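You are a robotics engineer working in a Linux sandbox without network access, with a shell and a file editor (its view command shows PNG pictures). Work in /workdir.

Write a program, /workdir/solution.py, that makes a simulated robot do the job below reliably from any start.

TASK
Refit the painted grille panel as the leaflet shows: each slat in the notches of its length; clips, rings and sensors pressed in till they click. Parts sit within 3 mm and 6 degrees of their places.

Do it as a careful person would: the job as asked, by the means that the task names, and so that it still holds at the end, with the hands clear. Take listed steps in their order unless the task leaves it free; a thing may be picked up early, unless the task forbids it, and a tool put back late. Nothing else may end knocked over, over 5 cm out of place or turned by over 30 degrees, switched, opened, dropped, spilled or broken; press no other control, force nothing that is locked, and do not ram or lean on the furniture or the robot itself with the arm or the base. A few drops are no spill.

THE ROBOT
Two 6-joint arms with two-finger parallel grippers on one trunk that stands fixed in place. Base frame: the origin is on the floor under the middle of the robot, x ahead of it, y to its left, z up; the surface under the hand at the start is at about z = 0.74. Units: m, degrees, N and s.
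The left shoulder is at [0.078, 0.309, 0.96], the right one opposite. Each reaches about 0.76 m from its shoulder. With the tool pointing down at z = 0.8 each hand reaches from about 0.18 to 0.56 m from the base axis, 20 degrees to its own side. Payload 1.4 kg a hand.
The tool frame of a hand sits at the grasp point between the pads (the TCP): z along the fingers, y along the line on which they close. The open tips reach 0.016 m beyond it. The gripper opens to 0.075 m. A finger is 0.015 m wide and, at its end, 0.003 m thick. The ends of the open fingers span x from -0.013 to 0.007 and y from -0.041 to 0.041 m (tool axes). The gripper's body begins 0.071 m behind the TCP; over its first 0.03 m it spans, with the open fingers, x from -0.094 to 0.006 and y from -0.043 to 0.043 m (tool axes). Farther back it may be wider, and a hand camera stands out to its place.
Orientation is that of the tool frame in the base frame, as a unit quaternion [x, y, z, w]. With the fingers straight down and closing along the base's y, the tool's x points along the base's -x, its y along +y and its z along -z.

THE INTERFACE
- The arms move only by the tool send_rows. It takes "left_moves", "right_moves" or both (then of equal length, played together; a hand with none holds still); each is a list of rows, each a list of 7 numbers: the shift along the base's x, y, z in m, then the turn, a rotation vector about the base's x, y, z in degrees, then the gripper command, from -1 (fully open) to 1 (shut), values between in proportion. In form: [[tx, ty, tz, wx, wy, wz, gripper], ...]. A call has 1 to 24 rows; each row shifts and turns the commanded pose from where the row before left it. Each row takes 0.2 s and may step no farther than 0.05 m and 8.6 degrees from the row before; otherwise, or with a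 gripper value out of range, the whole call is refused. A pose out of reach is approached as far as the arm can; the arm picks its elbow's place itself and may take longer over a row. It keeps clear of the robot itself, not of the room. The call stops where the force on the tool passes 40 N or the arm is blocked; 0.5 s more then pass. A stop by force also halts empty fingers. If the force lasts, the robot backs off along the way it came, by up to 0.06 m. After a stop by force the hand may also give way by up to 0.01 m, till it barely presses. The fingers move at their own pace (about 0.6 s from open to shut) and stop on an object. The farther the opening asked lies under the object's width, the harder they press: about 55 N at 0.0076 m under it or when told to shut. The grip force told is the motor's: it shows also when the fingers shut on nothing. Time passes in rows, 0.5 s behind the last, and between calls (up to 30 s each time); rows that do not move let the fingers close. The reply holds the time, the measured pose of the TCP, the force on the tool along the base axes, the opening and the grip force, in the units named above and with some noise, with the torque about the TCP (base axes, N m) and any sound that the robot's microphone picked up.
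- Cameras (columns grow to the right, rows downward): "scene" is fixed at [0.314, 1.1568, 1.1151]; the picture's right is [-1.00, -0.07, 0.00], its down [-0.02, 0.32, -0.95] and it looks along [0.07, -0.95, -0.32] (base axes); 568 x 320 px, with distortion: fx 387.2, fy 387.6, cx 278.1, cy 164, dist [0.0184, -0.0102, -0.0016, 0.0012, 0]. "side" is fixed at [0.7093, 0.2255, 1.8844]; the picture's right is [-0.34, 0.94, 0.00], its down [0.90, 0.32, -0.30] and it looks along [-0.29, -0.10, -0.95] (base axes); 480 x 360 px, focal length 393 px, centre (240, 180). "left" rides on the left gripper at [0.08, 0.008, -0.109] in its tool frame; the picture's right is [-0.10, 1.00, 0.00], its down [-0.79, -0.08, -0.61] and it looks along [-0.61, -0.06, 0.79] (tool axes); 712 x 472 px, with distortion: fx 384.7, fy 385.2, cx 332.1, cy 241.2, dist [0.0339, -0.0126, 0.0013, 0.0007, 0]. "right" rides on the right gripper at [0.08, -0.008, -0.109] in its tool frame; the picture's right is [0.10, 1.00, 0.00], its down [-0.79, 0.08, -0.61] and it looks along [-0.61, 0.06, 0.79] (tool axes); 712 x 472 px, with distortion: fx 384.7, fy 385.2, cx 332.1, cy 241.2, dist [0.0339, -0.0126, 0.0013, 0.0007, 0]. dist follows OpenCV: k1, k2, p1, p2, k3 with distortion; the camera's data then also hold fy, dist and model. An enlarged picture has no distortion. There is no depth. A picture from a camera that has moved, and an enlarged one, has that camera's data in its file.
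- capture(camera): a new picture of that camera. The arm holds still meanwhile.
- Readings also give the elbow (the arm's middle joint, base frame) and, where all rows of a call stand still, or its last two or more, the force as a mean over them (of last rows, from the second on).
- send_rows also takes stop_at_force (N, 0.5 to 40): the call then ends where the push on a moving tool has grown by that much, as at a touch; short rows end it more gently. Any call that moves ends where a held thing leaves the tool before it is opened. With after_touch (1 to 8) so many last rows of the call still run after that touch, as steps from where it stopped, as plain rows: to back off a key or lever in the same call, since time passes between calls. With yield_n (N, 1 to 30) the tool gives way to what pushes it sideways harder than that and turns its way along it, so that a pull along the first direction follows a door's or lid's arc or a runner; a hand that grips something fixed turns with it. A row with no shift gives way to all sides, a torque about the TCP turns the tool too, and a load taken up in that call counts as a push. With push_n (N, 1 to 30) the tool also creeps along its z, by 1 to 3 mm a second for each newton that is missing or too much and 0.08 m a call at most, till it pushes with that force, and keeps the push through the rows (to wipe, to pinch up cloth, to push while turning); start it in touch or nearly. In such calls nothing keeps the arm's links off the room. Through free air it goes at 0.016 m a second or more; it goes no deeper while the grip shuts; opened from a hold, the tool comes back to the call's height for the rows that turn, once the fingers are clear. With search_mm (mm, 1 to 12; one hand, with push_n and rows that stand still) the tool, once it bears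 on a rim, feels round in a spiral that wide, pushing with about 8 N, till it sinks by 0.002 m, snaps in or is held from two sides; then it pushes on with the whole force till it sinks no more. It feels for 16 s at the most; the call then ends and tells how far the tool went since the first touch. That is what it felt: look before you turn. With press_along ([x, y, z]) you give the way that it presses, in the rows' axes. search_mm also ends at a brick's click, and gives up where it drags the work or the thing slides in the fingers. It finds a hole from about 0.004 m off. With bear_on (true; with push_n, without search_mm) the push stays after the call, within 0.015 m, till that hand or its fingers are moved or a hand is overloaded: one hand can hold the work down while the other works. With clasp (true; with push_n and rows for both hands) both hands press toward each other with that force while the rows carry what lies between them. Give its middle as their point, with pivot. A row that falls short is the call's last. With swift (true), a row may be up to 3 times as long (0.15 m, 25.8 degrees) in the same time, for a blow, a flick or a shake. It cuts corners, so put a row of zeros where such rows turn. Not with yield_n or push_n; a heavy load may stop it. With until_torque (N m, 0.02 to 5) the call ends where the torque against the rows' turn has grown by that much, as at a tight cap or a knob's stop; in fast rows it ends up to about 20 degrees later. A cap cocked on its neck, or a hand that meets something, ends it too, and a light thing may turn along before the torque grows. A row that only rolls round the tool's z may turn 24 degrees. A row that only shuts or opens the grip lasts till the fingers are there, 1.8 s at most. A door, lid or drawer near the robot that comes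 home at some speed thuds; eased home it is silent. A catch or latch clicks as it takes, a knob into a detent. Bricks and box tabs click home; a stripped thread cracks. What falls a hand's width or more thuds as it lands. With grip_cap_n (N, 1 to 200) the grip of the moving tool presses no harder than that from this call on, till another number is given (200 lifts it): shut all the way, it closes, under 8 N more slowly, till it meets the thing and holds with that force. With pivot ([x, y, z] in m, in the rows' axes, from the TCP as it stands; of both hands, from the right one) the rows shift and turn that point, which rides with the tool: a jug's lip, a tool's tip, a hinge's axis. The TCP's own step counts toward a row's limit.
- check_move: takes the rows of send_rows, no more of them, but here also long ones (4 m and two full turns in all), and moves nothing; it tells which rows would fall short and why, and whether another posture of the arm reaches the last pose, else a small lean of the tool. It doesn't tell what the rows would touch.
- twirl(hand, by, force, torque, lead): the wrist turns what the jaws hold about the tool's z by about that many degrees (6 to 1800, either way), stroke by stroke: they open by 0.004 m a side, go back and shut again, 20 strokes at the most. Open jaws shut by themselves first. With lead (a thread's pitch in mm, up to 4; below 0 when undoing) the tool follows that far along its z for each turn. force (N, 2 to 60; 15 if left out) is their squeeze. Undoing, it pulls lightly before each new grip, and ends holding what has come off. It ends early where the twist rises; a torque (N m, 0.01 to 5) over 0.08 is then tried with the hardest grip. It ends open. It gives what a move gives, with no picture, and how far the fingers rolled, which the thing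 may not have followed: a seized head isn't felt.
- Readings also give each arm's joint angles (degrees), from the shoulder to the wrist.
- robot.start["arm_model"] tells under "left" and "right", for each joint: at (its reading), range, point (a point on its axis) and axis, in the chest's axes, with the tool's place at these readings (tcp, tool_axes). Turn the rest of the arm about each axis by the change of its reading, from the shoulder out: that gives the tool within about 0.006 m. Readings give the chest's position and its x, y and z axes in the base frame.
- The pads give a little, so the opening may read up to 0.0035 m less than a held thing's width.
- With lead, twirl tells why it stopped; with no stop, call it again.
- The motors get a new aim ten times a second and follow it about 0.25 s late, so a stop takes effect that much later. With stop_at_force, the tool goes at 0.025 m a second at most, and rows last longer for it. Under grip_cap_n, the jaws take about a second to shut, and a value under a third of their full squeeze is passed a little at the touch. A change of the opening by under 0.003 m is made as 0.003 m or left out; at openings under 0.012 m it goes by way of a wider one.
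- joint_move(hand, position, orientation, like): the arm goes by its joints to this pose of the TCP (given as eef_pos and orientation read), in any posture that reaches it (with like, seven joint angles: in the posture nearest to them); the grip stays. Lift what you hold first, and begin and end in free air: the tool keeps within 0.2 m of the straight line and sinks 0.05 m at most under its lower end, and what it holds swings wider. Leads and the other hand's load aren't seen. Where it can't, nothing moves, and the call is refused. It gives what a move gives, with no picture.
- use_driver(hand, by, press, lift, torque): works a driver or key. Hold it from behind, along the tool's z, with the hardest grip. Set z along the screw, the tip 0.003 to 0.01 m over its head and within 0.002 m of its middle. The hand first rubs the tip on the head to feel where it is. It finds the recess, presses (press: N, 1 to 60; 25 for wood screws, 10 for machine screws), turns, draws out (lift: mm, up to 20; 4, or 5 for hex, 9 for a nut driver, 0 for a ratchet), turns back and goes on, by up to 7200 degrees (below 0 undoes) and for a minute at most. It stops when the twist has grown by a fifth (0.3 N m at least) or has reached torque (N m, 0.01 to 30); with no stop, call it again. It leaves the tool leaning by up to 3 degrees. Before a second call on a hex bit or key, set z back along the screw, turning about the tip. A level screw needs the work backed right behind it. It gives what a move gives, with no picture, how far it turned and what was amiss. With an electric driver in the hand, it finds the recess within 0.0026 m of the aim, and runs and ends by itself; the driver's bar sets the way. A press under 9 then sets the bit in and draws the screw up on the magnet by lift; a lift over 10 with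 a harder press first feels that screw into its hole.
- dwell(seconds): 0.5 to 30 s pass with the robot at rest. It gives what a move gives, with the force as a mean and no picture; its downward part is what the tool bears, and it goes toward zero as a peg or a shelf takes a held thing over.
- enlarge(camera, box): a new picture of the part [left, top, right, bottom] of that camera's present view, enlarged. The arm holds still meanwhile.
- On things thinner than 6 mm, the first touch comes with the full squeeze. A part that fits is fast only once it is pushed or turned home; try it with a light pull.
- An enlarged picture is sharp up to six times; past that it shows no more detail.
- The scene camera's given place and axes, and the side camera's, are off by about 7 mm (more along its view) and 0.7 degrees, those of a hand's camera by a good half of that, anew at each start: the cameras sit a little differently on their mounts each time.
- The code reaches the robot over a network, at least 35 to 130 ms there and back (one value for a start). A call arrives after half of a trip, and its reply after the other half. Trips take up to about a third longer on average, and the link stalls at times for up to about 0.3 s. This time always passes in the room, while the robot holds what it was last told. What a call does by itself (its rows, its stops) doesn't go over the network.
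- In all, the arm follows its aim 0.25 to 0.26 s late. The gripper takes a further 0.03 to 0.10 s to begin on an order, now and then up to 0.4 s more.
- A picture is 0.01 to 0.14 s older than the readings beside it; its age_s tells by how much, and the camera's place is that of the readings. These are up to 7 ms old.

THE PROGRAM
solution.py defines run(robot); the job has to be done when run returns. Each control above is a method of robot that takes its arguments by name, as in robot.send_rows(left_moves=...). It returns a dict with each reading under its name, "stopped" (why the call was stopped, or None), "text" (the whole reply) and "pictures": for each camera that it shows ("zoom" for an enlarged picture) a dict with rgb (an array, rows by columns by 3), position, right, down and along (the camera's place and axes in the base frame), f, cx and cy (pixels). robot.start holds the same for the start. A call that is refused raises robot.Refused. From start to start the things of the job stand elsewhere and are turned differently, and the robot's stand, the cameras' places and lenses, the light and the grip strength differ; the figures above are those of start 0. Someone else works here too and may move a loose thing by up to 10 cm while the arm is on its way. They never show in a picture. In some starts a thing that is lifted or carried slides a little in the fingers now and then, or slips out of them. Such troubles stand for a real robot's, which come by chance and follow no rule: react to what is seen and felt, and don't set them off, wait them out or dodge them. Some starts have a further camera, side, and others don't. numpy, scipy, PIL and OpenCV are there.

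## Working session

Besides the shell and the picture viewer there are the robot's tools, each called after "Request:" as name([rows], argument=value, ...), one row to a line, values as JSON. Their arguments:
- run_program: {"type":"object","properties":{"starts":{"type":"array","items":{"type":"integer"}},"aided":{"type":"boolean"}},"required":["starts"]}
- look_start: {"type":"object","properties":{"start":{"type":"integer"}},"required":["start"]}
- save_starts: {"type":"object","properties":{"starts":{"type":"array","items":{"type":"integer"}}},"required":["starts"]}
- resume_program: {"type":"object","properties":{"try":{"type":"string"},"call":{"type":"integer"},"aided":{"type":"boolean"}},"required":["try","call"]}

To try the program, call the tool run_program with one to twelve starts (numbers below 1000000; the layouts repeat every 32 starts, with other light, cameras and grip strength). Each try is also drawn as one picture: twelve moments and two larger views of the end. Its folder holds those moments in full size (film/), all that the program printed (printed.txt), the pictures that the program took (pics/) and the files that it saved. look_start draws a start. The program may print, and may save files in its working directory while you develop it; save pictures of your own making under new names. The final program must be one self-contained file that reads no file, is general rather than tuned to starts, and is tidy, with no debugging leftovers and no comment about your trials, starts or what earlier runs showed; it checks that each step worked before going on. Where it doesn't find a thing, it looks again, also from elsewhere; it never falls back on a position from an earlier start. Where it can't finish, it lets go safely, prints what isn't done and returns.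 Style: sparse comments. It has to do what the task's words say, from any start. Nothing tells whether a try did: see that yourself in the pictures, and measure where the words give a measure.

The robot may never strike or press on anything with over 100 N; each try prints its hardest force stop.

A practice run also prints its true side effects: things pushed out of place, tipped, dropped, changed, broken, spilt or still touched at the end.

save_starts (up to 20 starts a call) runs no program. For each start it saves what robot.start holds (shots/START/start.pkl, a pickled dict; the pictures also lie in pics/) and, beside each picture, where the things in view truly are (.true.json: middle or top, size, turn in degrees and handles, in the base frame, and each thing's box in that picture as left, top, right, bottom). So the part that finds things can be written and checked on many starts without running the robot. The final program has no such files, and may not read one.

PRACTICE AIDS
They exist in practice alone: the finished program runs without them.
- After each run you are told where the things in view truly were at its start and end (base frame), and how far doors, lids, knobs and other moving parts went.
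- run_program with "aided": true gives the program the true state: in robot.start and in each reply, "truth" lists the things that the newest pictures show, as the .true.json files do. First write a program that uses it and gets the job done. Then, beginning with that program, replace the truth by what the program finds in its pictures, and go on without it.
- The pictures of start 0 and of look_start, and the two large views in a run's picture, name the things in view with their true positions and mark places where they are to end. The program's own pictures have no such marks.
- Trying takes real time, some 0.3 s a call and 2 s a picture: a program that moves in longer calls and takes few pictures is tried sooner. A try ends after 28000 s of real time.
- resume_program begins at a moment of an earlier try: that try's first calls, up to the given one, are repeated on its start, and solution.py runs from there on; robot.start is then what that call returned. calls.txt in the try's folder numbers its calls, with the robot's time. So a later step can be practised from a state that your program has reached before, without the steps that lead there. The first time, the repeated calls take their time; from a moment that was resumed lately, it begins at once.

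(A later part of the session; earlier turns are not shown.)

```bash
cd /workdir && cat src/c_vision.py src/d_search.py
```

```text
# ---------------------------------------------------------------- pictures and model fitting

LINEAR = ((np.arange(256) / 255) ** 2.2).astype(np.float32)


def camera_pose(picture):
    return frame([picture["right"], picture["down"], picture["along"]], picture["position"])


@functools.lru_cache(4)
def linear_light(view):
    return cv2.GaussianBlur(LINEAR[view.rgb], (0, 0), 0.7)


@functools.lru_cache(2)
def edge_maps(view, spread):
    """How well each pixel lies on an edge: 16 maps by the way it brightens, then 8 by direction alone."""
    tone = cv2.GaussianBlur(view.rgb.astype(np.float32), (0, 0), 0.9)
    gx, gy = cv2.Sobel(tone, -1, 1, 0, scale=1 / 8), cv2.Sobel(tone, -1, 0, 1, scale=1 / 8)
    red = gx[..., 0] ** 2 + gy[..., 0] ** 2 > gx[..., 2] ** 2 + gy[..., 2] ** 2
    gx, gy = np.where(red, gx[..., 0], gx[..., 2]), np.where(red, gy[..., 0], gy[..., 2])
    size, angle = cv2.cartToPolar(gx, gy)
    size = np.maximum(size - 0.9 * cv2.blur(size, (7, 7)), 0) ** 2
    strength = (255 * size / (size + 1.5)).astype(np.uint8)
    way = (angle * (64 / np.pi) + 0.5).astype(np.uint8) & 127
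    table = np.zeros(256, np.uint8)
    kernel = cv2.getStructuringElement(cv2.MORPH_ELLIPSE, (2 * spread + 1,) * 2)
    maps = []
    for k in range(16):
        table[:128] = 255 * np.clip((32 - np.abs(wrap(np.arange(128) * 360 / 128 - 22.5 * k, 360))) / 16, 0, 1)
        agree = cv2.multiply(cv2.LUT(way, table), strength, scale=1 / 255)
        maps.append(cv2.blur(cv2.dilate(agree, kernel), (3, 3)))
    return np.array(maps + [np.maximum(maps[k], maps[k + 8]) for k in range(8)])


def map_index(normals, signs):
    way = np.round(np.arctan2(normals[..., 1], normals[..., 0]) * 8 / np.pi).astype(int)
    return np.where(signs == 0, 16 + way % 8, (way + 8 * (signs < 0)) % 16)


class View:
    """A picture, where it was taken from (T), and the shapes that ride with the camera."""

    def __init__(self, picture, T, riders=(), grey=150.0):
        self.rgb = np.ascontiguousarray(picture["rgb"], np.uint8)
        self.T = T
        self.riders = list(riders)
        self.f = np.array([picture["f"], picture.get("fy", picture["f"])], float)
        self.centre = np.array([picture["cx"], picture["cy"]], float) - 0.5
        self.dist = np.array(picture.get("dist", np.zeros(5)), float)
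        self.size = np.array(self.rgb.shape[1::-1])
        self.open = None
        self.grey = grey
        self.located, self.source = False, None

    @property
    def eye(self):
        return self.T[:3, 3]

    def project(self, points):
        local = (points - self.eye) @ self.T[:3, :3]
        depth = np.maximum(local[..., 2], 1e-3)
        x, y = local[..., 0] / depth, local[..., 1] / depth
        k1, k2, p1, p2, k3 = self.dist[:5]
        r = np.minimum(x * x + y * y, 2.0)
        gain = 1 + r * (k1 + r * (k2 + r * k3))
        return np.stack([x * gain + 2 * p1 * x * y + p2 * np.minimum(r + 2 * x * x, 6),
                         y * gain + p1 * np.minimum(r + 2 * y * y, 6) + 2 * p2 * x * y], -1) * self.f + self.centre

    def inside(self, uv, margin=4):
        return ((uv >= margin) & (uv <= self.size - 1 - margin)).all(-1)

    def hand(self):
        return [(shape, self.T @ T) for shape, T in self.riders]

    def sample(self, image, uv, *layer):
        uv = np.clip(uv + 0.5, 0, self.size - 1).astype(np.int32)
        return image[(*layer, uv[..., 1], uv[..., 0])]

    def sees(self, uv):
        """Whether these pixels are in the picture and not hidden by the hand."""
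        if self.open is None:
            self.open = np.ones(self.rgb.shape[:2], np.uint8)
            for shape, T in self.hand():
                for corners in shape.corners:
                    cv2.fillConvexPoly(self.open, cv2.convexHull(self.project(apply(T, corners)).astype(np.int32)), 0)
            self.open = cv2.erode(self.open, np.ones((9, 9), np.uint8))
        return self.inside(uv) & (self.sample(self.open, uv) > 0)

    def table_grey(self):
        """How bright the bare table is in this view, or None if little of it shows."""
        uv = self.project(np.c_[grid(span(0.22, 0.015), span(0.5, 0.015)), np.full(31 * 67, TABLE)])
        rgb = self.sample(self.rgb, uv[self.sees(uv)]).astype(float).reshape(-1, 3)
        level = rgb.max(1)[(np.ptp(rgb, axis=1) < 0.25 * rgb.max(1)) & (rgb.max(1) > 70)]
        return float(np.median(level)) if len(level) > 100 else None

    def darkness(self, rgb):
        return np.clip((0.66 - rgb.max(-1) / self.grey) / 0.22, 0, 1)

    def whiteness(self, rgb):
        return np.clip((rgb.mean(-1) / self.grey - 0.95) / 0.2, 0, 1)

    def edges_across(self, uv, normals, signs, reach):
        """Offsets and strengths of the three clearest edges along each normal."""
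        steps = np.arange(-reach - 1, reach + 1.01, 0.5)
        line = uv[:, None] + steps[None, :, None] * normals[:, None]
        profile = 0
        for aside in (-1.2, 0, 1.2):
            at = (line + aside * normals[:, None, ::-1] * (1, -1)).astype(np.float32)
            profile = profile + cv2.remap(linear_light(self), at[..., 0], at[..., 1], cv2.INTER_CUBIC, borderMode=cv2.BORDER_REPLICATE) / 3
        slope = profile[:, 2:] - profile[:, :-2]
        size = np.where(slope.sum(2) * signs[:, None] < 0, 0, np.sqrt((slope ** 2).sum(2)))
        a, b, c = size[:, :-2], size[:, 1:-1], size[:, 2:]
        offset = steps[2:-2] + 0.25 * (a - c) / np.minimum(a - 2 * b + c, -1e-9)
        strength = np.sqrt(((116 * slope[:, 1:-1] / (np.maximum(profile[:, 2:-2], 0) + 0.004) ** 0.55) ** 2).mean(2))
        strength = np.where((b > a) & (b >= c) & (strength > 1.5), strength, 0)
        best = np.argsort(-strength, 1)[:, :3]
        return np.clip(np.take_along_axis(offset, best, 1), -99, 99), np.take_along_axis(strength, best, 1)


def outline(view, shape, T, others=(), margin=1.2 * MM):
    """The edge points of a shape that the view should show: points, tangents, and which side is the brighter."""
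    points, tangents = apply(T, shape.edges[:, :3]), shape.edges[:, 3:6] @ T[:3, :3].T
    out, bulge = shape.edges[:, 6:9] @ T[:3, :3].T, shape.edges[:, 9]
    to_eye = view.eye - points
    square = to_eye - tangents * (to_eye * tangents).sum(1)[:, None]
    across = unit(np.cross(tangents, square))
    facing = (across * out).sum(1)
    k = np.minimum(np.abs(bulge) / np.maximum(np.linalg.norm(square, axis=1), 1e-6), 1)
    points = points + across * (bulge * np.where(facing < 0, -1, 1) * np.sqrt(1 - k * k))[:, None] + unit(square) * (np.abs(bulge) * k)[:, None]
    keep = view.inside(view.project(points)) & (np.linalg.norm(square, axis=1) > 0.2 * np.linalg.norm(to_eye, axis=1)) & (k < 0.9)
    keep &= (bulge == 0) | ~out.any(1) | (np.abs(facing) > 0.98)
    points, tangents, across = points[keep], tangents[keep], across[keep]
    if not len(points):
        return points, tangents, np.zeros(0)
    scene = Scene([(shape, T)] + list(others) + view.hand())
    distance = np.linalg.norm(points - view.eye, axis=1)
    depth = scene.cast(view.eye, unit(points - view.eye), np.where(scene.owners == 0, -0.3 * MM, margin))[0]
    seen = depth > distance - 3 * margin
    aside = across * np.maximum(0.8 * MM, 1.3 * distance / view.f[0])[:, None]
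    dark = (scene.cast(view.eye, unit(np.vstack([points + aside, points - aside]) - view.eye))[1] == DARK).reshape(2, -1)
    seen &= ~dark.all(0)
    return points[seen], tangents[seen], (dark[1].astype(float) - dark[0])[seen]


def image_edges(view, points, tangents):
    uv = view.project(points)
    along = unit(view.project(points + 1e-4 * tangents) - uv)
    return uv, along[:, ::-1] * (-1, 1)


def sensitivity(view, points, normals, pivot):
    """Pixels along each normal for a step of the shape about pivot."""
    local = (points - view.eye) @ view.T[:3, :3]
    g = np.c_[normals, -(normals * local[:, :2]).sum(1) / local[:, 2]] * view.f[0] / local[:, 2:] @ view.T[:3, :3].T
    return np.c_[g, np.cross(points - pivot, g)]


def moved(T, step, pivot):
    return nudge(shift(*pivot), step) @ shift(*-pivot) @ T


class Fit:
    """A fitted pose, the share of its edges that were found, and its covariance about the pivot."""

    def __init__(self, T, score=0.0, count=0, cov=None):
        self.T, self.score, self.count = T, score, count
        self.cov = np.eye(6) if cov is None else cov


def grid(*axes):
    return np.stack(np.meshgrid(*axes, indexing="ij"), -1).reshape(-1, len(axes))


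def span(reach, step):
    return np.arange(-round(reach / step), round(reach / step) + 1) * step


def edge_scores(view, shape, T, poses, others=(), spread=2):
    """For many poses near T, how well the shape's edges lie on those of the picture."""
    points, tangents, signs = outline(view, shape, T, others)
    if len(points) < 8:
        return np.zeros(len(poses))
    some = np.unique(np.linspace(0, len(points) - 1, 80).astype(int))
    index = map_index(image_edges(view, points[some], tangents[some])[1], signs[some])
    points, maps = apply(inv(T), points[some]), edge_maps(view, spread)
    return np.concatenate([view.sample(maps, view.project(apply(batch, points)), index).mean(1) for batch in batches(poses)]) / 255


def batches(items, size=2000):
    return [items[k:k + size] for k in range(0, len(items), size)]


def nudged(T, steps, pivot):
    """T for each of many steps about pivot."""
    moves = shift(*(steps[:, :3] + pivot).T)
    moves[:, :3, :3] = Rotation.from_rotvec(steps[:, 3:]).as_matrix()
    return moves @ shift(*-pivot) @ T


def refine(views, shape, T, sigma, pivot=None, others=(), rounds=((5, 2.0), (3, 1.0), (3, 0.6)), anchor=None):
    """Pulls the shape's edges onto the pictures'. sigma (6 values or a covariance) holds it near anchor."""
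    anchor = T if anchor is None else anchor
    pivot = apply(anchor, shape.middle) if pivot is None else pivot
    held = np.linalg.inv(np.diag(np.square(sigma)) if np.ndim(sigma) == 1 else sigma)
    local = apply(inv(anchor), pivot)
    for reach, width in rounds:
        centre = apply(T, local)
        rows = []
        for view in views:
            points, tangents, signs = outline(view, shape, T, others)
            if len(points):
                zoom = np.sqrt(max(view.f[0] / 400, 1))
                uv, normals = image_edges(view, points, tangents)
                offsets, strengths = view.edges_across(uv, normals, signs, int(np.ceil(reach * zoom)))
                rows.append((sensitivity(view, points, normals, centre) / zoom, offsets / zoom, strengths))
        if sum(len(row[0]) for row in rows) < 8:
            return Fit(T)
        J, offsets, strengths = (np.vstack(column) for column in zip(*rows))
        merit = strengths ** 2 / (strengths ** 2 + 9) * (strengths / (strengths.max(1, keepdims=True) + 1e-6)) ** 0.3
        away = gap(anchor @ shift(*local), T @ shift(*local))
        step, each = np.zeros(6), np.arange(len(J))
        for _ in range(7):
            match = merit / (1 + ((offsets - (J @ step)[:, None]) / (1.5 * width)) ** 2) ** 2
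            pick = match.argmax(1)
            weight = match[each, pick] / width ** 2
            known = J.T @ (J * weight[:, None]) + held
            step = np.linalg.solve(known, J.T @ (weight * offsets[each, pick]) - held @ away)
        T = moved(T, step, centre)
    close = np.abs(offsets - (J @ step)[:, None]) < 1.0
    return Fit(T, float((close * merit).max(1).mean()), len(J), np.linalg.inv(known))


SCATTER = np.random.default_rng(0).normal(size=(4000, 6))


def pin_down(view, shape, T, cov, pivot, others=(), enough=0.85, anchor=None, guesses=None):
    """Like refine, but from further guesses as long as the fit is poor."""
    anchor = T if anchor is None else anchor
    rounds = ((8, 4), (5, 2), (3, 1), (3, 0.6))
    best = refine([view], shape, T, cov, pivot, others, rounds, anchor)
    if best.score < enough and best.count:
        poses = nudged(T, SCATTER @ np.linalg.cholesky(cov if guesses is None else guesses).T, pivot)
        for k in np.argsort(-edge_scores(view, shape, T, poses, others, 3))[:5]:
            fit = refine([view], shape, poses[k], cov, pivot, others, rounds, anchor)
            best = fit if fit.score > best.score and fit.count > 0.6 * best.count else best
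            if best.score >= enough:
                break
    return best


def likeness(view, shape, T, others=()):
    """How well the picture is dark, white or neither where the shape says so, and the share of it that is in sight."""
    low, high = shape.hull.min(0) - 4 * MM, shape.hull.max(0) + 4 * MM
    points = apply(T, low + (high - low) * np.random.default_rng(0).random((500, 3)))
    uv, rays = view.project(points), unit(points - view.eye)
    scene = Scene([(shape, T)] + list(others) + view.hand())
    blur = max(0.6 * MM, 1.2 * norm(T[:3, 3] - view.eye) / view.f[0])
    _, tone, owner = scene.cast(view.eye, rays, np.where(scene.owners == 0, -blur, blur))
    _, outer_tone, outer_owner = scene.cast(view.eye, rays, blur)
    whole = Scene([(shape, T)]).cast(view.eye, rays, -blur)[2] == 0
    shown = view.inside(uv, 1)
    rgb = view.sample(view.rgb, uv).astype(float)
    dark, sure = view.darkness(rgb), shown & (owner == 0) & (tone == outer_tone)
    grey = np.ptp(rgb, axis=1) < 0.3 * rgb.max(1) + 12
    result = 1.0
    for where, match, enough in ((sure & (tone == DARK), dark * grey, 0.8), (sure & (tone == WHITE), view.whiteness(rgb), 0.6),
                                 (sure & (tone == CHROME), (1 - dark) * grey, 0.6), (shown & (outer_owner < 0), 1 - dark, 0.7)):
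        if where.sum() > 5:
            result *= min(match[where].mean() / enough, 1)
    return result, (shown & (owner == 0)).sum() / max(whole.sum(), 1)


# ---------------------------------------------------------------- finding things

def blueness(rgb):
    rgb = rgb.astype(np.float32)
    return np.clip(((rgb[..., 2] - rgb[..., 0]) / (rgb.mean(-1) + 20) - 0.1) / 0.25, 0, 1)


class Overhead:
    """A view redrawn as from straight above, on level planes. Columns run along x, rows along y."""

    def __init__(self, view, low, high, step):
        self.view, self.low, self.step = view, np.array(low), step
        self.x, self.y = np.meshgrid(*(np.arange(a, b, step, dtype=np.float32) for a, b in zip(low, high)))

    def layer(self, z):
        uv = self.view.project(np.dstack([self.x, self.y, np.full_like(self.x, z)])).astype(np.float32)
        return cv2.remap(self.view.rgb, uv, None, cv2.INTER_LINEAR, borderMode=cv2.BORDER_REPLICATE), self.view.sees(uv)


def sharpness(view, cameras, points, margin=20):
    """How well a camera like that of view would show level things at points from each pose, from 0 to 0.75."""
    local = apply(inv(cameras), points)
    uv = view.project(apply(view.T, local))
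    rays = points - cameras[:, None, :3, 3]
    detail = view.f[0] * MM * -rays[..., 2] / (rays ** 2).sum(-1)
    seen = view.inside(uv, margin) & view.sees(uv) & (local[..., 2] > 0.05)
    return (np.minimum(detail ** 2, 0.75) * seen).astype(np.float32)


def sight_panel(view, turns):
    """Where the panel is by its paint alone, and the share of the paint that shows there."""
    top = Overhead(view, (-0.45, -0.6), (0.45, 0.6), 4 * MM)
    rgb, seen = top.layer(0)
    paint = (blueness(rgb) - 0.4) * seen
    u, v = np.meshgrid(span(236, 4), span(236, 4))
    found = []
    for a in turns:
        x, y = u * np.cos(a) + v * np.sin(a), np.abs(v * np.cos(a) - u * np.sin(a))
        face = (np.abs(x) < 75) & (y < np.minimum(220, 231 + 0.55 * x)) & ((np.abs(x) > 53) | (y > 98 + x / 4)) & (np.hypot(x - 22, y - 181) > 21)
        match = cv2.filter2D(paint.astype(np.float32), -1, face / (0.6 * face.sum()), borderType=cv2.BORDER_CONSTANT)
        k = match.argmax()
        found.append((match.flat[k], shift(top.x.flat[k], top.y.flat[k]) @ spin(a)))
    return max(found, key=lambda item: item[0])


def fit_fingers(views, width):
    """The camera's true pose in the tool frame, from views that are placed in that frame."""
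    hand, view = hand_shape(width), views[0]
    offsets = grid(span(14 * MM, 0.7 * MM), span(14 * MM, 0.7 * MM), span(8 * MM, 4 * MM)) @ view.T[:3, :3].T
    poses = shift(*offsets.T)
    start = poses[edge_scores(view, hand, np.eye(4), poses).argmax()]
    fit = refine(views, hand, start, [5 * MM] * 3 + [0.25 * DEG] * 3, view.eye, rounds=((6, 3), (5, 2), (3, 1), (3, 0.6)), anchor=np.eye(4))
    return inv(fit.T) @ view.T, fit.score


def find_leaflet(view):
    steps = grid(span(0.1, 4 * MM), span(0.2, 5 * MM), [0], [0], [0], span(8 * DEG, 2 * DEG))
    others, fits = [(PANEL, np.eye(4))], []
    for yaw in (-17 * DEG, 0, 17 * DEG):
        T = shift(0.2, 0, TABLE) @ spin(yaw)
        poses = nudged(T, steps, T[:3, 3])
        T = poses[edge_scores(view, LEAFLET, T, poses, others, 3).argmax()]
        fits.append(refine([view], LEAFLET, T, (0.02, 0.02, 0.001, 0.002, 0.03, 0.1), T[:3, 3], others, ((8, 4), (5, 2), (3, 1))))
    best = max(fits, key=lambda fit: fit.score * (fit.count > 25))
    return best.T if best.score > 0.5 and best.count > 25 else None


class Evidence:
    """What several views show on level planes over a patch of table or panel: edges by direction, and tones."""

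    STEP, LEVELS, RIM = 2 * MM, np.array([6, 11, 15, 21, 26]) * MM, 66
    DARK, LIGHT, WHITE, WOOD = 8, 9, 10, 11

    def __init__(self, views, low, high, ground, fixtures):
        self.low, self.ground = np.array(low), ground
        self.cells = np.ceil((np.array(high) - low) / self.STEP / 4).astype(int) * 4
        sums = np.zeros((len(self.LEVELS), 13, *self.cells), np.uint16)
        coarse = self.low + self.STEP * (4 * grid(*(np.arange(n // 4) for n in self.cells)) + 1.5)
        coarse = np.c_[coarse, np.full(len(coarse), ground + 14 * MM)]
        scene = Scene(fixtures)
        for view in views:
            weight = 30 * sharpness(view, view.T[None], coarse, 3)[0]
            lit = np.nonzero(weight > 2)[0]
            if len(lit):
                weight[lit] *= scene.cast(view.eye, unit(coarse[lit] - view.eye))[0] > np.linalg.norm(coarse[lit] - view.eye, axis=1)
                self.gather(view, (weight * (weight > 2)).astype(np.uint16).reshape(self.cells // 4).repeat(4, 0).repeat(4, 1), sums)
        self.maps = np.zeros((len(self.LEVELS), 12, *(self.cells + 2 * self.RIM)), np.uint8)
        for level, layer in enumerate(sums):
            self.maps[level, :, self.RIM:-self.RIM, self.RIM:-self.RIM] = layer[:12] * (255 / np.maximum(layer[12], 1)).astype(np.float32)

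    def gather(self, view, weights, sums):
        i, j = np.nonzero(weights)
        points = np.c_[self.low + self.STEP * np.c_[i, j], np.full(len(i), self.ground + 14 * MM)]
        flow = [(view.project(points + step) - view.project(points)).astype(np.float32) for step in MM * np.eye(3)[:2]]
        index = [map_index((np.cos(a) * flow[0] + np.sin(a) * flow[1])[:, ::-1] * (-1, 1), np.zeros(1)) for a in np.arange(8) * np.pi / 8]
        for level, height in enumerate(self.LEVELS):
            points[:, 2] = self.ground + height
            uv = view.project(points)
            u, v = np.clip(uv + 0.5, 0, view.size - 1).astype(np.int32).T
            rgb = view.rgb[v, u].astype(np.float32)
            dark, wood = view.darkness(rgb), (rgb[:, 0] > 1.6 * rgb[:, 2] + 8) & (rgb[:, 0] > 0.6 * view.grey)
            layers = [edge_maps(view, 2)[k, v, u] / np.float32(255) for k in index] + [dark, 1 - dark, view.whiteness(rgb), wood, 1]
            weight = 8 * weights[i, j] * view.sees(uv)
            for channel, layer in enumerate(layers):
                sums[level, channel][i, j] += (layer * weight).astype(np.uint16)

    def spots(self, kind, rest, count):
        """The poses at which a part that rests like this suits the evidence best."""
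        x, y, z, direction, channel = template(kind, rest).T
        levels = np.abs(z[:, None] - self.LEVELS).argmin(1)
        best, best_yaw = np.zeros(self.cells, np.uint16), np.zeros(self.cells, np.float32)
        for yaw in yaws_of(kind, rest):
            channels = np.where(channel < 0, np.round((direction + yaw) * 8 / np.pi) % 8, channel).astype(int)
            i, j = np.round(apply(spin(yaw), np.c_[x, y, z])[:, :2] / self.STEP).astype(int).T + self.RIM
            total = np.zeros(self.cells, np.uint16)
            for level, k, a, b in zip(levels, channels, i, j):
                total += self.maps[level, k, a:a + self.cells[0], b:b + self.cells[1]]
            best_yaw[total > best] = yaw
            best = np.maximum(best, total)
        found = []
        while len(found) < count and best.max() > 0.45 * 255 * len(x):
            cell = np.array(np.unravel_index(best.argmax(), best.shape))
            T = shift(*(self.low + self.STEP * cell), self.ground) @ spin(best_yaw[tuple(cell)]) @ kind.rests[rest]
            found.append((best.max() / 255 / len(x), T))
            taken = cv2.convexHull(np.round((apply(T, kind.shape.hull)[:, :2] - self.low) / self.STEP).astype(np.int32)[:, ::-1].copy())
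            cv2.fillConvexPoly(best, taken, 0)
            cv2.polylines(best, [taken], True, 0, 5)
        return found

    def blocks(self):
        """Wooden things on the table, as boxes."""
        wood = cv2.morphologyEx((self.maps[2, self.WOOD] > 110).astype(np.uint8), cv2.MORPH_OPEN, np.ones((5, 5), np.uint8))
        found = []
        for contour in cv2.findContours(wood, cv2.RETR_EXTERNAL, cv2.CHAIN_APPROX_SIMPLE)[0]:
            if cv2.contourArea(contour) > 200:
                s = Shape()
                s.prism((self.low + self.STEP * (cv2.boxPoints(cv2.minAreaRect(contour))[:, ::-1] - self.RIM)) / MM, -30, -8)
                found.append((s.done(), np.eye(4)))
        return found


def yaws_of(kind, rest):
    if kind.round:
        return [0.0] if abs(kind.rests[rest][2, 2]) > 0.99 else np.arange(16) * np.pi / 8
    return np.arange(0, 180 if abs(kind.rests[rest][2, 2]) > 0.99 else 360, 2 if kind in SLATS else 3) * DEG


@functools.lru_cache(None)
def template(kind, rest):
    """A resting part from above: x, y, height, and an edge's direction or else the channel of a tone."""
    T = kind.rests[rest]
    above = View({"rgb": np.zeros((400, 400, 3)), "f": 1400, "cx": 200, "cy": 200}, shift(0, 0, 1) @ turn(0, np.pi))
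    points, tangents, _ = outline(above, kind.shape, T)
    level = (np.abs(tangents[:, 2]) < 0.5) & (points[:, 2] > 3 * MM)
    rows = [thinned(np.c_[points, np.arctan2(tangents[:, 1], tangents[:, 0]), np.full(len(points), -1)][level], 48)]
    size = np.abs(apply(T, kind.shape.hull)).max(0) + 7 * MM
    points = grid(span(size[0], 1.5 * MM), span(size[1], 1.5 * MM), [10 * MM])
    rays, scene = unit(points - above.eye), Scene([(kind.shape, T)])
    depth, tone, _ = scene.cast(above.eye, rays, -1.5 * MM)
    beside = (scene.cast(above.eye, rays, 4 * MM)[2] < 0) & (scene.cast(above.eye, rays, 7 * MM)[2] == 0)
    points[:, 2] = np.where(np.isfinite(depth), 1 - depth, 10 * MM)
    for where, channel, count in ((tone == DARK, Evidence.DARK, 24), (tone == WHITE, Evidence.WHITE, 24), (beside, Evidence.LIGHT, 14)):
        rows.append(thinned(np.c_[points, np.zeros(len(points)), np.full(len(points), channel)][where], count))
    return np.vstack(rows)


def thinned(rows, count):
    """So many rows whose points lie far apart."""
    chosen, apart = [], np.ones(len(rows))
    for _ in range(min(count, len(rows))):
        chosen.append(apart.argmax())
        apart = np.minimum(apart, np.linalg.norm(rows[:, :2] - rows[chosen[-1], :2], axis=1))
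    return rows[chosen]


def fit_resting(view, kind, T, others, reach=6 * MM, rise=1.5 * MM):
    """A part that rests about at T, fitted to a view and scored."""
    middle = apply(T, kind.shape.middle)
    axes = spin(0 if kind.round else heading(T[:3, 0]))[:3, :3]
    across = span(reach, max(1.2 * MM, reach / 12))
    offsets = grid([0] if kind in SLATS else across, across, [0]) @ axes.T
    lying = kind.round and abs(T[2, 2]) < 0.99
    fits = []
    for yaw in np.arange(8) * np.pi / 4 if lying else [0]:
        start = moved(T, np.r_[0, 0, 0, 0, 0, yaw], middle)
        turns = span(16 * DEG, 8 * DEG) if lying else [0] if kind.round else span(reach / 0.12, 0.7 * DEG)
        poses = nudged(start, np.array([np.r_[offset, 0, 0, a] for offset in offsets for a in turns]), middle)
        scores = edge_scores(view, kind.shape, start, poses, others)
        if kind in SLATS:
            start = poses[scores.argmax()]
            along = span(8 * reach, MM)
            poses = start @ shift(along)
            scores = edge_scores(view, kind.shape, start, poses, others) - 0.5 * np.abs(along)
        fits.append((scores.max(), poses[scores.argmax()]))
    best = Part(kind, T, 0.0)
    for _, start in sorted(fits, key=lambda item: -item[0])[:3]:
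        level = 4 * DEG if lying else 0.4 * DEG
        fit = refine([view], kind.shape, start, (4 * MM, 4 * MM, rise, level, level, 10 * DEG), None, others)
        like, sight = likeness(view, kind.shape, fit.T, others)
        if fit.score * like > best.score:
            best.T, best.score, best.sight = fit.T, fit.score * like, sight
            best.dev = (round(fit.score, 2), round(float(like), 2), fit.count)  # dev
    return best


def overlap(a, b):
    outlines = [cv2.convexHull(apply(part.T, part.shape.hull)[:, :2].astype(np.float32) * 1000) for part in (a, b)]
    return cv2.intersectConvexConvex(*outlines)[0] / min(map(cv2.contourArea, outlines))


def find_parts(views, evidence, families, others):
    """All parts of these families that the views show, the surest first."""
    jobs = []
    for family in families:
        kind = family[(len(family) - 1) // 2]
        for rest in range(len(kind.rests)):
            for rough, T in evidence.spots(kind, rest, 3 * len(family) * len(kind.seats) + 2):
                corners = apply(T, kind.shape.hull)
                merits = np.array([np.sqrt(sharpness(view, view.T[None], corners, 6)[0]).mean() for view in views])
                jobs += [(k, family, T, rough) for k in np.argsort(-merits)[:2] if merits[k] > 0.7 * merits.max() > 0]
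    found = []
    for k, family, T, rough in sorted(jobs, key=lambda job: job[0]):
        part = max((fit_resting(views[k], kind, T, others) for kind in family), key=lambda part: part.score)
        ray = part.middle - views[k].eye
        part.T = shift(*ray * (evidence.ground - apply(part.T, part.shape.hull)[:, 2].min()) / ray[2]) @ part.T
        part.rough, part.view = rough, k  # dev
        part.score *= min(part.sight + 0.15, 1)
        found.append(part)
    parts = []
    for part in sorted(found, key=lambda part: -part.score):
        if part.score > 0.2 and all(overlap(part, other) < 0.3 for other in parts):
            parts.append(part)
    return parts
```

```bash
cd /workdir && cat src/e_arm.py src/f_plan.py
```

```text
# ---------------------------------------------------------------- kinematics and its calibration

class Chain:
    """An arm's kinematics, for many poses at once. Angles: azimuth, shoulder, elbow, wrist pitch, wrist swing, roll."""

    def __init__(self, model, chest):
        joints = [k for k, (low, high) in enumerate(model["range"]) if high > low]
        points = apply(chest, np.array(model["point"])[joints])
        axes = unit(np.array(model["axis"])[joints] @ chest[:3, :3].T)
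        tool = chest @ frame(model["tool_axes"], model["tcp"])
        wrist = points[5] + axes[5] * ((points[4] - points[5]) @ axes[5])
        self.base = np.r_[points[0, :2], points[1, 2]]
        self.offset = norm(points[1] - self.base)
        self.links = np.array([norm(points[2] - points[1]), norm(points[3] - points[2]), norm(wrist - points[3])])
        self.wrist = apply(inv(tool), wrist)
        at = self.angles(tool)[0]
        turned = self.pose(at + 0.01 * np.eye(6))
        signs = np.sign([gap(tool, T)[3:] @ axis for T, axis in zip(turned, axes)])
        spans = (np.array(model["range"])[joints] - np.array(model["at"])[joints, None]) * DEG
        self.limits = np.sort(at[:, None] + signs[:, None] * spans, 1)

    def joints(self, q):
        """Where the elbow, the wrist's pitch joint and the wrist's middle are."""
        pitch = np.cumsum(q[..., 1:4], -1)
        out, up = self.offset + np.cumsum(self.links * np.sin(pitch), -1), np.cumsum(self.links * np.cos(pitch), -1)
        return self.base + np.stack([out * np.cos(q[..., :1]), out * np.sin(q[..., :1]), up], -1)

    def pose(self, q):
        T = turn(2, q[..., 0]) @ turn(1, q[..., 1:4].sum(-1)) @ turn(0, q[..., 4]) @ turn(2, q[..., 5])
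        T[..., :3, 3] = self.joints(q)[..., 2, :] - T[..., :3, :3] @ self.wrist
        return T

    def angles(self, T):
        """The angles for poses, or for the nearest ones in reach, and by how much those fall short."""
        wrist = T[..., :3, 3] + T[..., :3, :3] @ self.wrist - self.base
        azimuth = np.arctan2(wrist[..., 1], wrist[..., 0])
        M = turn(2, -azimuth) @ T
        pitch = np.arctan2(M[..., 0, 2], M[..., 2, 2]) % (2 * np.pi)
        upper, fore, last = self.links
        out = np.hypot(wrist[..., 0], wrist[..., 1]) - self.offset - last * np.sin(pitch)
        up = wrist[..., 2] - last * np.cos(pitch)
        longest = np.sqrt(upper ** 2 + fore ** 2 + 2 * upper * fore * np.cos(4 * DEG))
        length = np.minimum(np.hypot(out, up), longest)
        elbow = np.arccos(np.clip((length ** 2 - upper ** 2 - fore ** 2) / (2 * upper * fore), -1, 1))
        shoulder = np.arctan2(out, up) - np.arctan2(fore * np.sin(elbow), upper + fore * np.cos(elbow))
        swing, roll = -np.arcsin(np.clip(M[..., 1, 2], -1, 1)), np.arctan2(M[..., 1, 0], M[..., 1, 1])
        return np.stack([azimuth, shoulder, elbow, pitch - shoulder - elbow, swing, roll], -1), np.hypot(out, up) - length

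    def slack(self, q):
        """How far the joint that is nearest to its limit is from it; a straight elbow counts as a limit."""
        return np.minimum(np.minimum(q - self.limits[:, 0], self.limits[:, 1] - q).min(-1), q[..., 2] - 10 * DEG)


UNMODELLED = np.diag([(0.7 * MM) ** 2] * 3 + [(0.13 * DEG) ** 2] * 3)


def weight_moments(q):
    lean = np.sin(np.cumsum(q[..., 1:4], -1)) * (0.76, 0.47, 0.15)
    return np.cumsum(lean[..., ::-1], -1)[..., ::-1]


class Calibration:
    """Where the panel stands, and each arm's joint offsets, sag and camera mount, fitted to all views of the panel."""

    def __init__(self, chains):
        self.chains = chains
        self.slots = {side: slice(6 + 15 * k, 21 + 15 * k) for k, side in enumerate(chains)}
        self.mounts = {}
        self.views = []
        self.prior = np.r_[0.5, 0.15, 0.77, 0, 0, 0, np.zeros(30)]
        arm = np.r_[[2 * DEG] * 6, [0.8 * DEG] * 3, [0.7 * MM] * 3, [0.25 * DEG] * 3]
        self.sigma = np.r_[0.3, 0.3, 3 * MM, 0.1 * DEG, 0.1 * DEG, 20 * DEG, arm, arm]
        self.values = self.prior.copy()
        self.spread = np.diag(self.sigma)

    def panel(self, values=None):
        return nudge(np.eye(4), (self.values if values is None else values)[:6])

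    def mount(self, side, values=None):
        """The camera's pose in the tool frame. It is only turned about the fingertips, which so stay where they are seen."""
        own = (self.values if values is None else values)[self.slots[side]]
        return moved(self.mounts[side], np.r_[0, 0, 0, own[12:]], 15 * MM * UP)

    def offsets(self, side, q, values=None):
        own = (self.values if values is None else values)[self.slots[side]]
        result = np.zeros(q.shape) + own[:6]
        result[..., 1:4] += own[6:9] * weight_moments(q)
        return result

    def tool(self, side, q, values=None):
        """The true pose in the world for angles as they are read."""
        own = (self.values if values is None else values)[self.slots[side]]
        return inv(self.panel(values)) @ self.chains[side].pose(q + self.offsets(side, q, values)) @ shift(*own[9:12])

    def angles(self, side, T):
        q, short = self.chains[side].angles(self.panel() @ T @ shift(*-self.values[self.slots[side]][9:12]))
        return q - self.offsets(side, q - self.offsets(side, q)), short

    def misses(self, values):
        result = np.zeros((len(self.views), 6))
        for side in self.mounts:
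            own = [k for k, view in enumerate(self.views) if view[0] == side]
            if own:
                q, seen, weights = (np.array([self.views[k][column] for k in own]) for column in (1, 2, 3))
                model = self.tool(side, q, values) @ self.mount(side, values)
                result[own] = (weights @ gap(model, seen)[..., None])[..., 0]
        return result

    def add(self, side, q, camera, cov):
        self.views.append((side, q, camera, np.linalg.inv(np.linalg.cholesky(cov + UNMODELLED))))
        for attempt in range(3):
            misses = self.misses(self.values)
            trust = 1 / np.sqrt(1 + (misses ** 2).sum(1, keepdims=True) / (40 if attempt else 4000))
            J = np.array([((self.misses(self.values + step) - misses) * trust).ravel() * 1e3 for step in np.diag(self.sigma) / 1e3]).T
            pull = J.T @ (misses * trust).ravel() + (self.values - self.prior) / self.sigma
            cov = np.linalg.inv(J.T @ J + np.eye(len(pull)))
            self.values = self.values - self.sigma * (cov @ pull)
        self.spread = self.sigma[:, None] * np.linalg.cholesky(cov)

    def doubt(self, side, q):
        """The covariance of the camera's pose as it is reckoned for these angles."""
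        poses = np.array([self.tool(side, q, values) @ self.mount(side, values) for values in self.values + self.spread.T / 100])
        J = gap(self.tool(side, q) @ self.mount(side), poses) * 100
        return J.T @ J + UNMODELLED


# ---------------------------------------------------------------- an arm

OPEN = 75 * MM


class Trouble(Exception):
    """A step didn't go as planned."""


class Gone(Trouble):
    """A part is no longer where it was."""

    def __init__(self, part, why):
        super().__init__(f"a {part.kind.name} {why}")
        self.part = part


class Arm:
    """Moves in the world's frame. Rows always start from the pose as read, so each move also mends the last one's error."""

    def __init__(self, robot, side, calibration):
        self.robot, self.side, self.calibration = robot, side, calibration
        self.chain = calibration.chains[side]
        self.take(robot.start)
        self.opening = self.width
        self.lens = robot.start["pictures"][side]
        self.nominal_mount = inv(self.read) @ camera_pose(self.lens)
        calibration.mounts[side] = self.nominal_mount
        self.error = np.zeros(6)
        self.clicked = False
        self.load, self.hold, self.origin = None, None, None

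    def take(self, reply):
        self.read = pose(Rotation.from_quat(reply[self.side + "_orientation"]).as_matrix(), reply[self.side + "_eef_pos"])
        self.q = self.chain.angles(self.read)[0]
        self.width = reply[self.side + "_gripper_width"]
        self.force = np.array(reply[self.side + "_contact_force"])

    @property
    def mount(self):
        return self.calibration.mount(self.side)

    @property
    def tool(self):
        return nudge(self.calibration.tool(self.side, self.q), self.error)

    def send(self, steps, **options):
        """Plays steps (shift, turn) as rows. Returns why they were stopped, or None."""
        grip = float(np.clip(1 - 2 * self.opening / OPEN, -1, 1))
        rows = [[*map(float, step[:3]), *map(float, step[3:] / DEG), grip] for step in np.asarray(steps, float)]
        for batch in batches(rows, 24):
            reply = self.robot.send_rows(**{self.side + "_moves": batch}, **options)
            self.take(reply)
            self.clicked |= "click" in reply["text"]
            if self.load is not None:
                self.load.T = self.tool @ self.hold
                if self.width < 3 * MM:
                    part, self.load = self.load, None
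                    raise Gone(part, "slipped out of the fingers")
            if reply["stopped"] or "out of reach" in reply["text"]:
                return reply["stopped"] or "out of reach"
        return None

    def readings(self, poses):
        return self.chain.pose(self.calibration.angles(self.side, np.array([nudge(T, -self.error) for T in poses]))[0])

    def steps(self, legs, pace=35 * MM):
        """Steps along legs of poses, with a halt between one leg and the next."""
        steps, here = [], self.read
        for leg in legs:
            aims = np.concatenate([[here], self.readings(leg)])
            moves = gap(aims[:-1], aims[1:])
            times = np.r_[0, np.cumsum(np.maximum(np.linalg.norm(moves[:, :3], axis=1) / pace, np.linalg.norm(moves[:, 3:], axis=1) / (7 * DEG)) + 1e-6)]
            marks = np.interp(np.linspace(0, times[-1], int(np.ceil(times[-1])) + 1), times, np.arange(len(aims)))
            index = np.minimum(marks.astype(int), len(moves) - 1)
            aims = np.array([nudge(aims[k], (mark - k) * moves[k]) for k, mark in zip(index, marks)])
            steps += [np.zeros(6)] * bool(steps) + list(gap(aims[:-1], aims[1:]))
            here = aims[-1]
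        return steps

    def move(self, *poses, pace=35 * MM, **options):
        return self.send(self.steps([[T] for T in poses], pace), **options)

    def trace(self, poses):
        """A row for each pose after the first, which stands for the present command. For moves in contact."""
        aims = self.readings(poses)
        return self.send(gap(aims[:-1], aims[1:]))

    def press(self, force, **options):
        self.send(np.zeros((4, 6)), push_n=force, press_along=[0, 0, -1], **options)
        note("press", force, options, [l for l in _REC.last["text"].splitlines() if not l.startswith(("left", "right", "chest", "time"))], self.force)

    def settle(self, T, within=0.5 * MM, lever=0.06, tries=4):
        """Moves to T and mends what the joints' friction leaves over. An angle counts as its arc at lever."""
        for _ in range(tries):
            miss = gap(self.tool, T)
            if norm(miss[:3]) < within and norm(miss[3:]) * lever < within:
                break
            if self.move(T):
                raise Trouble("the hand was stopped on its way")

    def grip(self, opening):
        self.opening = min(opening, OPEN)
        self.send([np.zeros(6)])

    def picture(self, box=None):
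        if box is None:
            return self.robot.capture(camera=self.side)["pictures"][self.side]
        return self.robot.enlarge(camera=self.side, box=[float(edge) for edge in box])["pictures"]["zoom"]

    def view(self, picture):
        view = View(picture, self.tool @ self.mount, [(hand_shape(self.width), inv(self.mount))])
        view.source = self.side, self.q
        return view

    def look(self):
        picture = self.picture()
        self.read = camera_pose(picture) @ inv(self.nominal_mount)
        self.q = self.chain.angles(self.read)[0]
        return self.view(picture)


# ---------------------------------------------------------------- keeping clear of things

class Relief:
    """How high everything stands over the table, in whole mm on a 1 mm grid, widened by each of MARGINS."""

    LOW, CELLS, MARGINS = np.array([-0.75, -0.9]), (1400, 1800), (0, 2, 5, 12)

    def __init__(self, placed, under=None):
        heights = np.zeros(self.CELLS, np.uint8) if under is None else under.maps[0].copy()
        for shape, T in placed:
            for corners, planes in zip(shape.corners, Scene([(shape, T)]).planes):
                cells = (apply(T, corners)[:, :2] - self.LOW) / MM
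                low, high = np.clip([cells.min(0), cells.max(0) + 1], 0, self.CELLS).astype(int)
                x, y = (self.LOW[k] + (np.arange(low[k], high[k]) + 0.5) * MM for k in (0, 1))
                top, bottom = np.full((len(x), len(y)), 9.0), np.full((len(x), len(y)), -9.0)
                for a, b, c, d in np.unique(planes, axis=0):
                    level = -(a * x[:, None] + b * y + d) / (c if abs(c) > 1e-6 else 1e-6)
                    top, bottom = (np.minimum(top, level), bottom) if c > -1e-6 else (top, np.maximum(bottom, level))
                patch = heights[low[0]:high[0], low[1]:high[1]]
                patch[:] = np.maximum(patch, np.clip((top - TABLE) / MM + 0.5, 0, 255) * (top > bottom))
        self.maps = np.array([cv2.dilate(heights, cv2.getStructuringElement(cv2.MORPH_ELLIPSE, (2 * m + 1,) * 2)) for m in self.MARGINS])

    def height(self, points, level=0):
        cell = np.clip((points[..., :2] - self.LOW) / MM, 0, np.array(self.CELLS) - 1).astype(np.int32)
        return self.maps[level, cell[..., 0], cell[..., 1]] * MM + TABLE

    def depth(self, poses, points, level, floor=TABLE):
        """How far points riding on each pose lie under the relief; those marked for it keep 5 mm more away."""
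        wide = points[:, 3].astype(int)
        levels, result = np.maximum(level, 2 * wide), []
        for batch in batches(poses, 500):
            placed = apply(batch.astype(np.float32), points[:, :3])
            result.append((np.maximum(self.height(placed, levels), floor) + 5 * MM * wide - placed[..., 2]).max(1))
        return np.concatenate(result + [[]])


def tool_turn(yaw, tilt=0.0, lean=0.0):
    """yaw: where the camera faces. tilt: the fingers point ahead, the camera dips. lean: they point aside."""
    return spin(yaw) @ turn(1, -tilt) @ turn(0, lean) @ turn(1, np.pi)


def strain(arm, poses):
    """What poses cost for being near the arm's limits; infinite beyond them."""
    q, short = arm.calibration.angles(arm.side, poses)
    slack = arm.chain.slack(q)
    return np.where((short > 0) | (slack < 3 * DEG), np.inf, 2 * np.maximum(1 - slack / (18 * DEG), 0) ** 2)


def route(arm, goal, points, relief, above=14 * MM):
    """Legs of poses that take the hand and its load to goal over everything in between, or None."""
    start = arm.tool
    ends = arm.calibration.angles(arm.side, np.array([start, goal]))[0]
    middle = ends.mean(0)
    tucked = np.r_[middle[0], 10 * DEG, 95 * DEG, 75 * DEG, 0, middle[5]]
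    low, high = (arm.chain.limits + (5 * DEG, -5 * DEG)).T
    low[2] = 12 * DEG
    s = np.linspace(0, 1, 41)
    found = []
    for pull in (0, 0.4, 0.8):
        q = ends[0] + s[:, None] * (ends[1] - ends[0]) + pull * np.sin(np.pi * s)[:, None] * (tucked - middle)
        poses = arm.calibration.tool(arm.side, q)
        poses[:, 2, 3] = np.interp(s, (0, 1), (start[2, 3], goal[2, 3]))
        lowest = poses[:, 2, 3].copy()
        for _ in range(3):
            poses[:, 2, 3] = arch(poses[:, 2, 3] + np.maximum(relief.depth(poses, points, 3, TALLEST) + above, 0))
            q = arm.calibration.angles(arm.side, poses)[0]
            poses = arm.calibration.tool(arm.side, np.clip(q, low, high))
        if relief.depth(poses, points, 2).max() < -above / 2:
            found.append(((poses[:, 2, 3] - lowest).max() + 0.1 * pull + 0.5 * np.maximum(low - q, q - high).max().clip(0), poses))
    if not found:
        return None
    poses = min(found, key=lambda item: item[0])[1]
    rises, sinks = norm(gap(start, poses[0])[:3]) > 3 * MM, norm(gap(goal, poses[-1])[:3]) > 3 * MM
    return [poses[:1]] * rises + [poses[1:] if sinks else [*poses[1:-1], goal]] + [[goal]] * sinks


def arch(heights):
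    """The lowest curve over these heights that has no dip."""
    return np.minimum(np.maximum.accumulate(heights), np.maximum.accumulate(heights[::-1])[::-1])


def viewpoints(arm, targets, distance, points, relief):
    """Tool poses whose camera shows the targets just ahead of the fingertips, and what each costs."""
    target = targets.mean(0)
    radial = heading(target - apply(inv(arm.calibration.panel()), arm.chain.base))
    yaw, tilt, farther = grid(radial + span(110 * DEG, 22 * DEG), np.arange(-30, 41, 10) * DEG, (0.75, 1)).T
    poses = tool_turn(yaw, tilt)
    rays = poses[:, :3, :3] @ arm.mount[:3, :3] @ unit((0, -0.27, 1))
    poses[:, :3, 3] = target - rays * (distance * farther)[:, None] - poses[:, :3, :3] @ arm.mount[:3, 3]
    cost = strain(arm, poses) + 12 * (1 + rays[:, 2]) + 4 * (1 - farther)
    cost += 0.3 * np.abs(arm.calibration.angles(arm.side, poses)[0] - arm.q).max(1)
    cost += 20 * (sharpness(arm.view(arm.lens), poses @ arm.mount, targets) == 0).mean(1)
    cost[relief.depth(poses, points, 3) > -12 * MM] = np.inf
    return poses, cost
```

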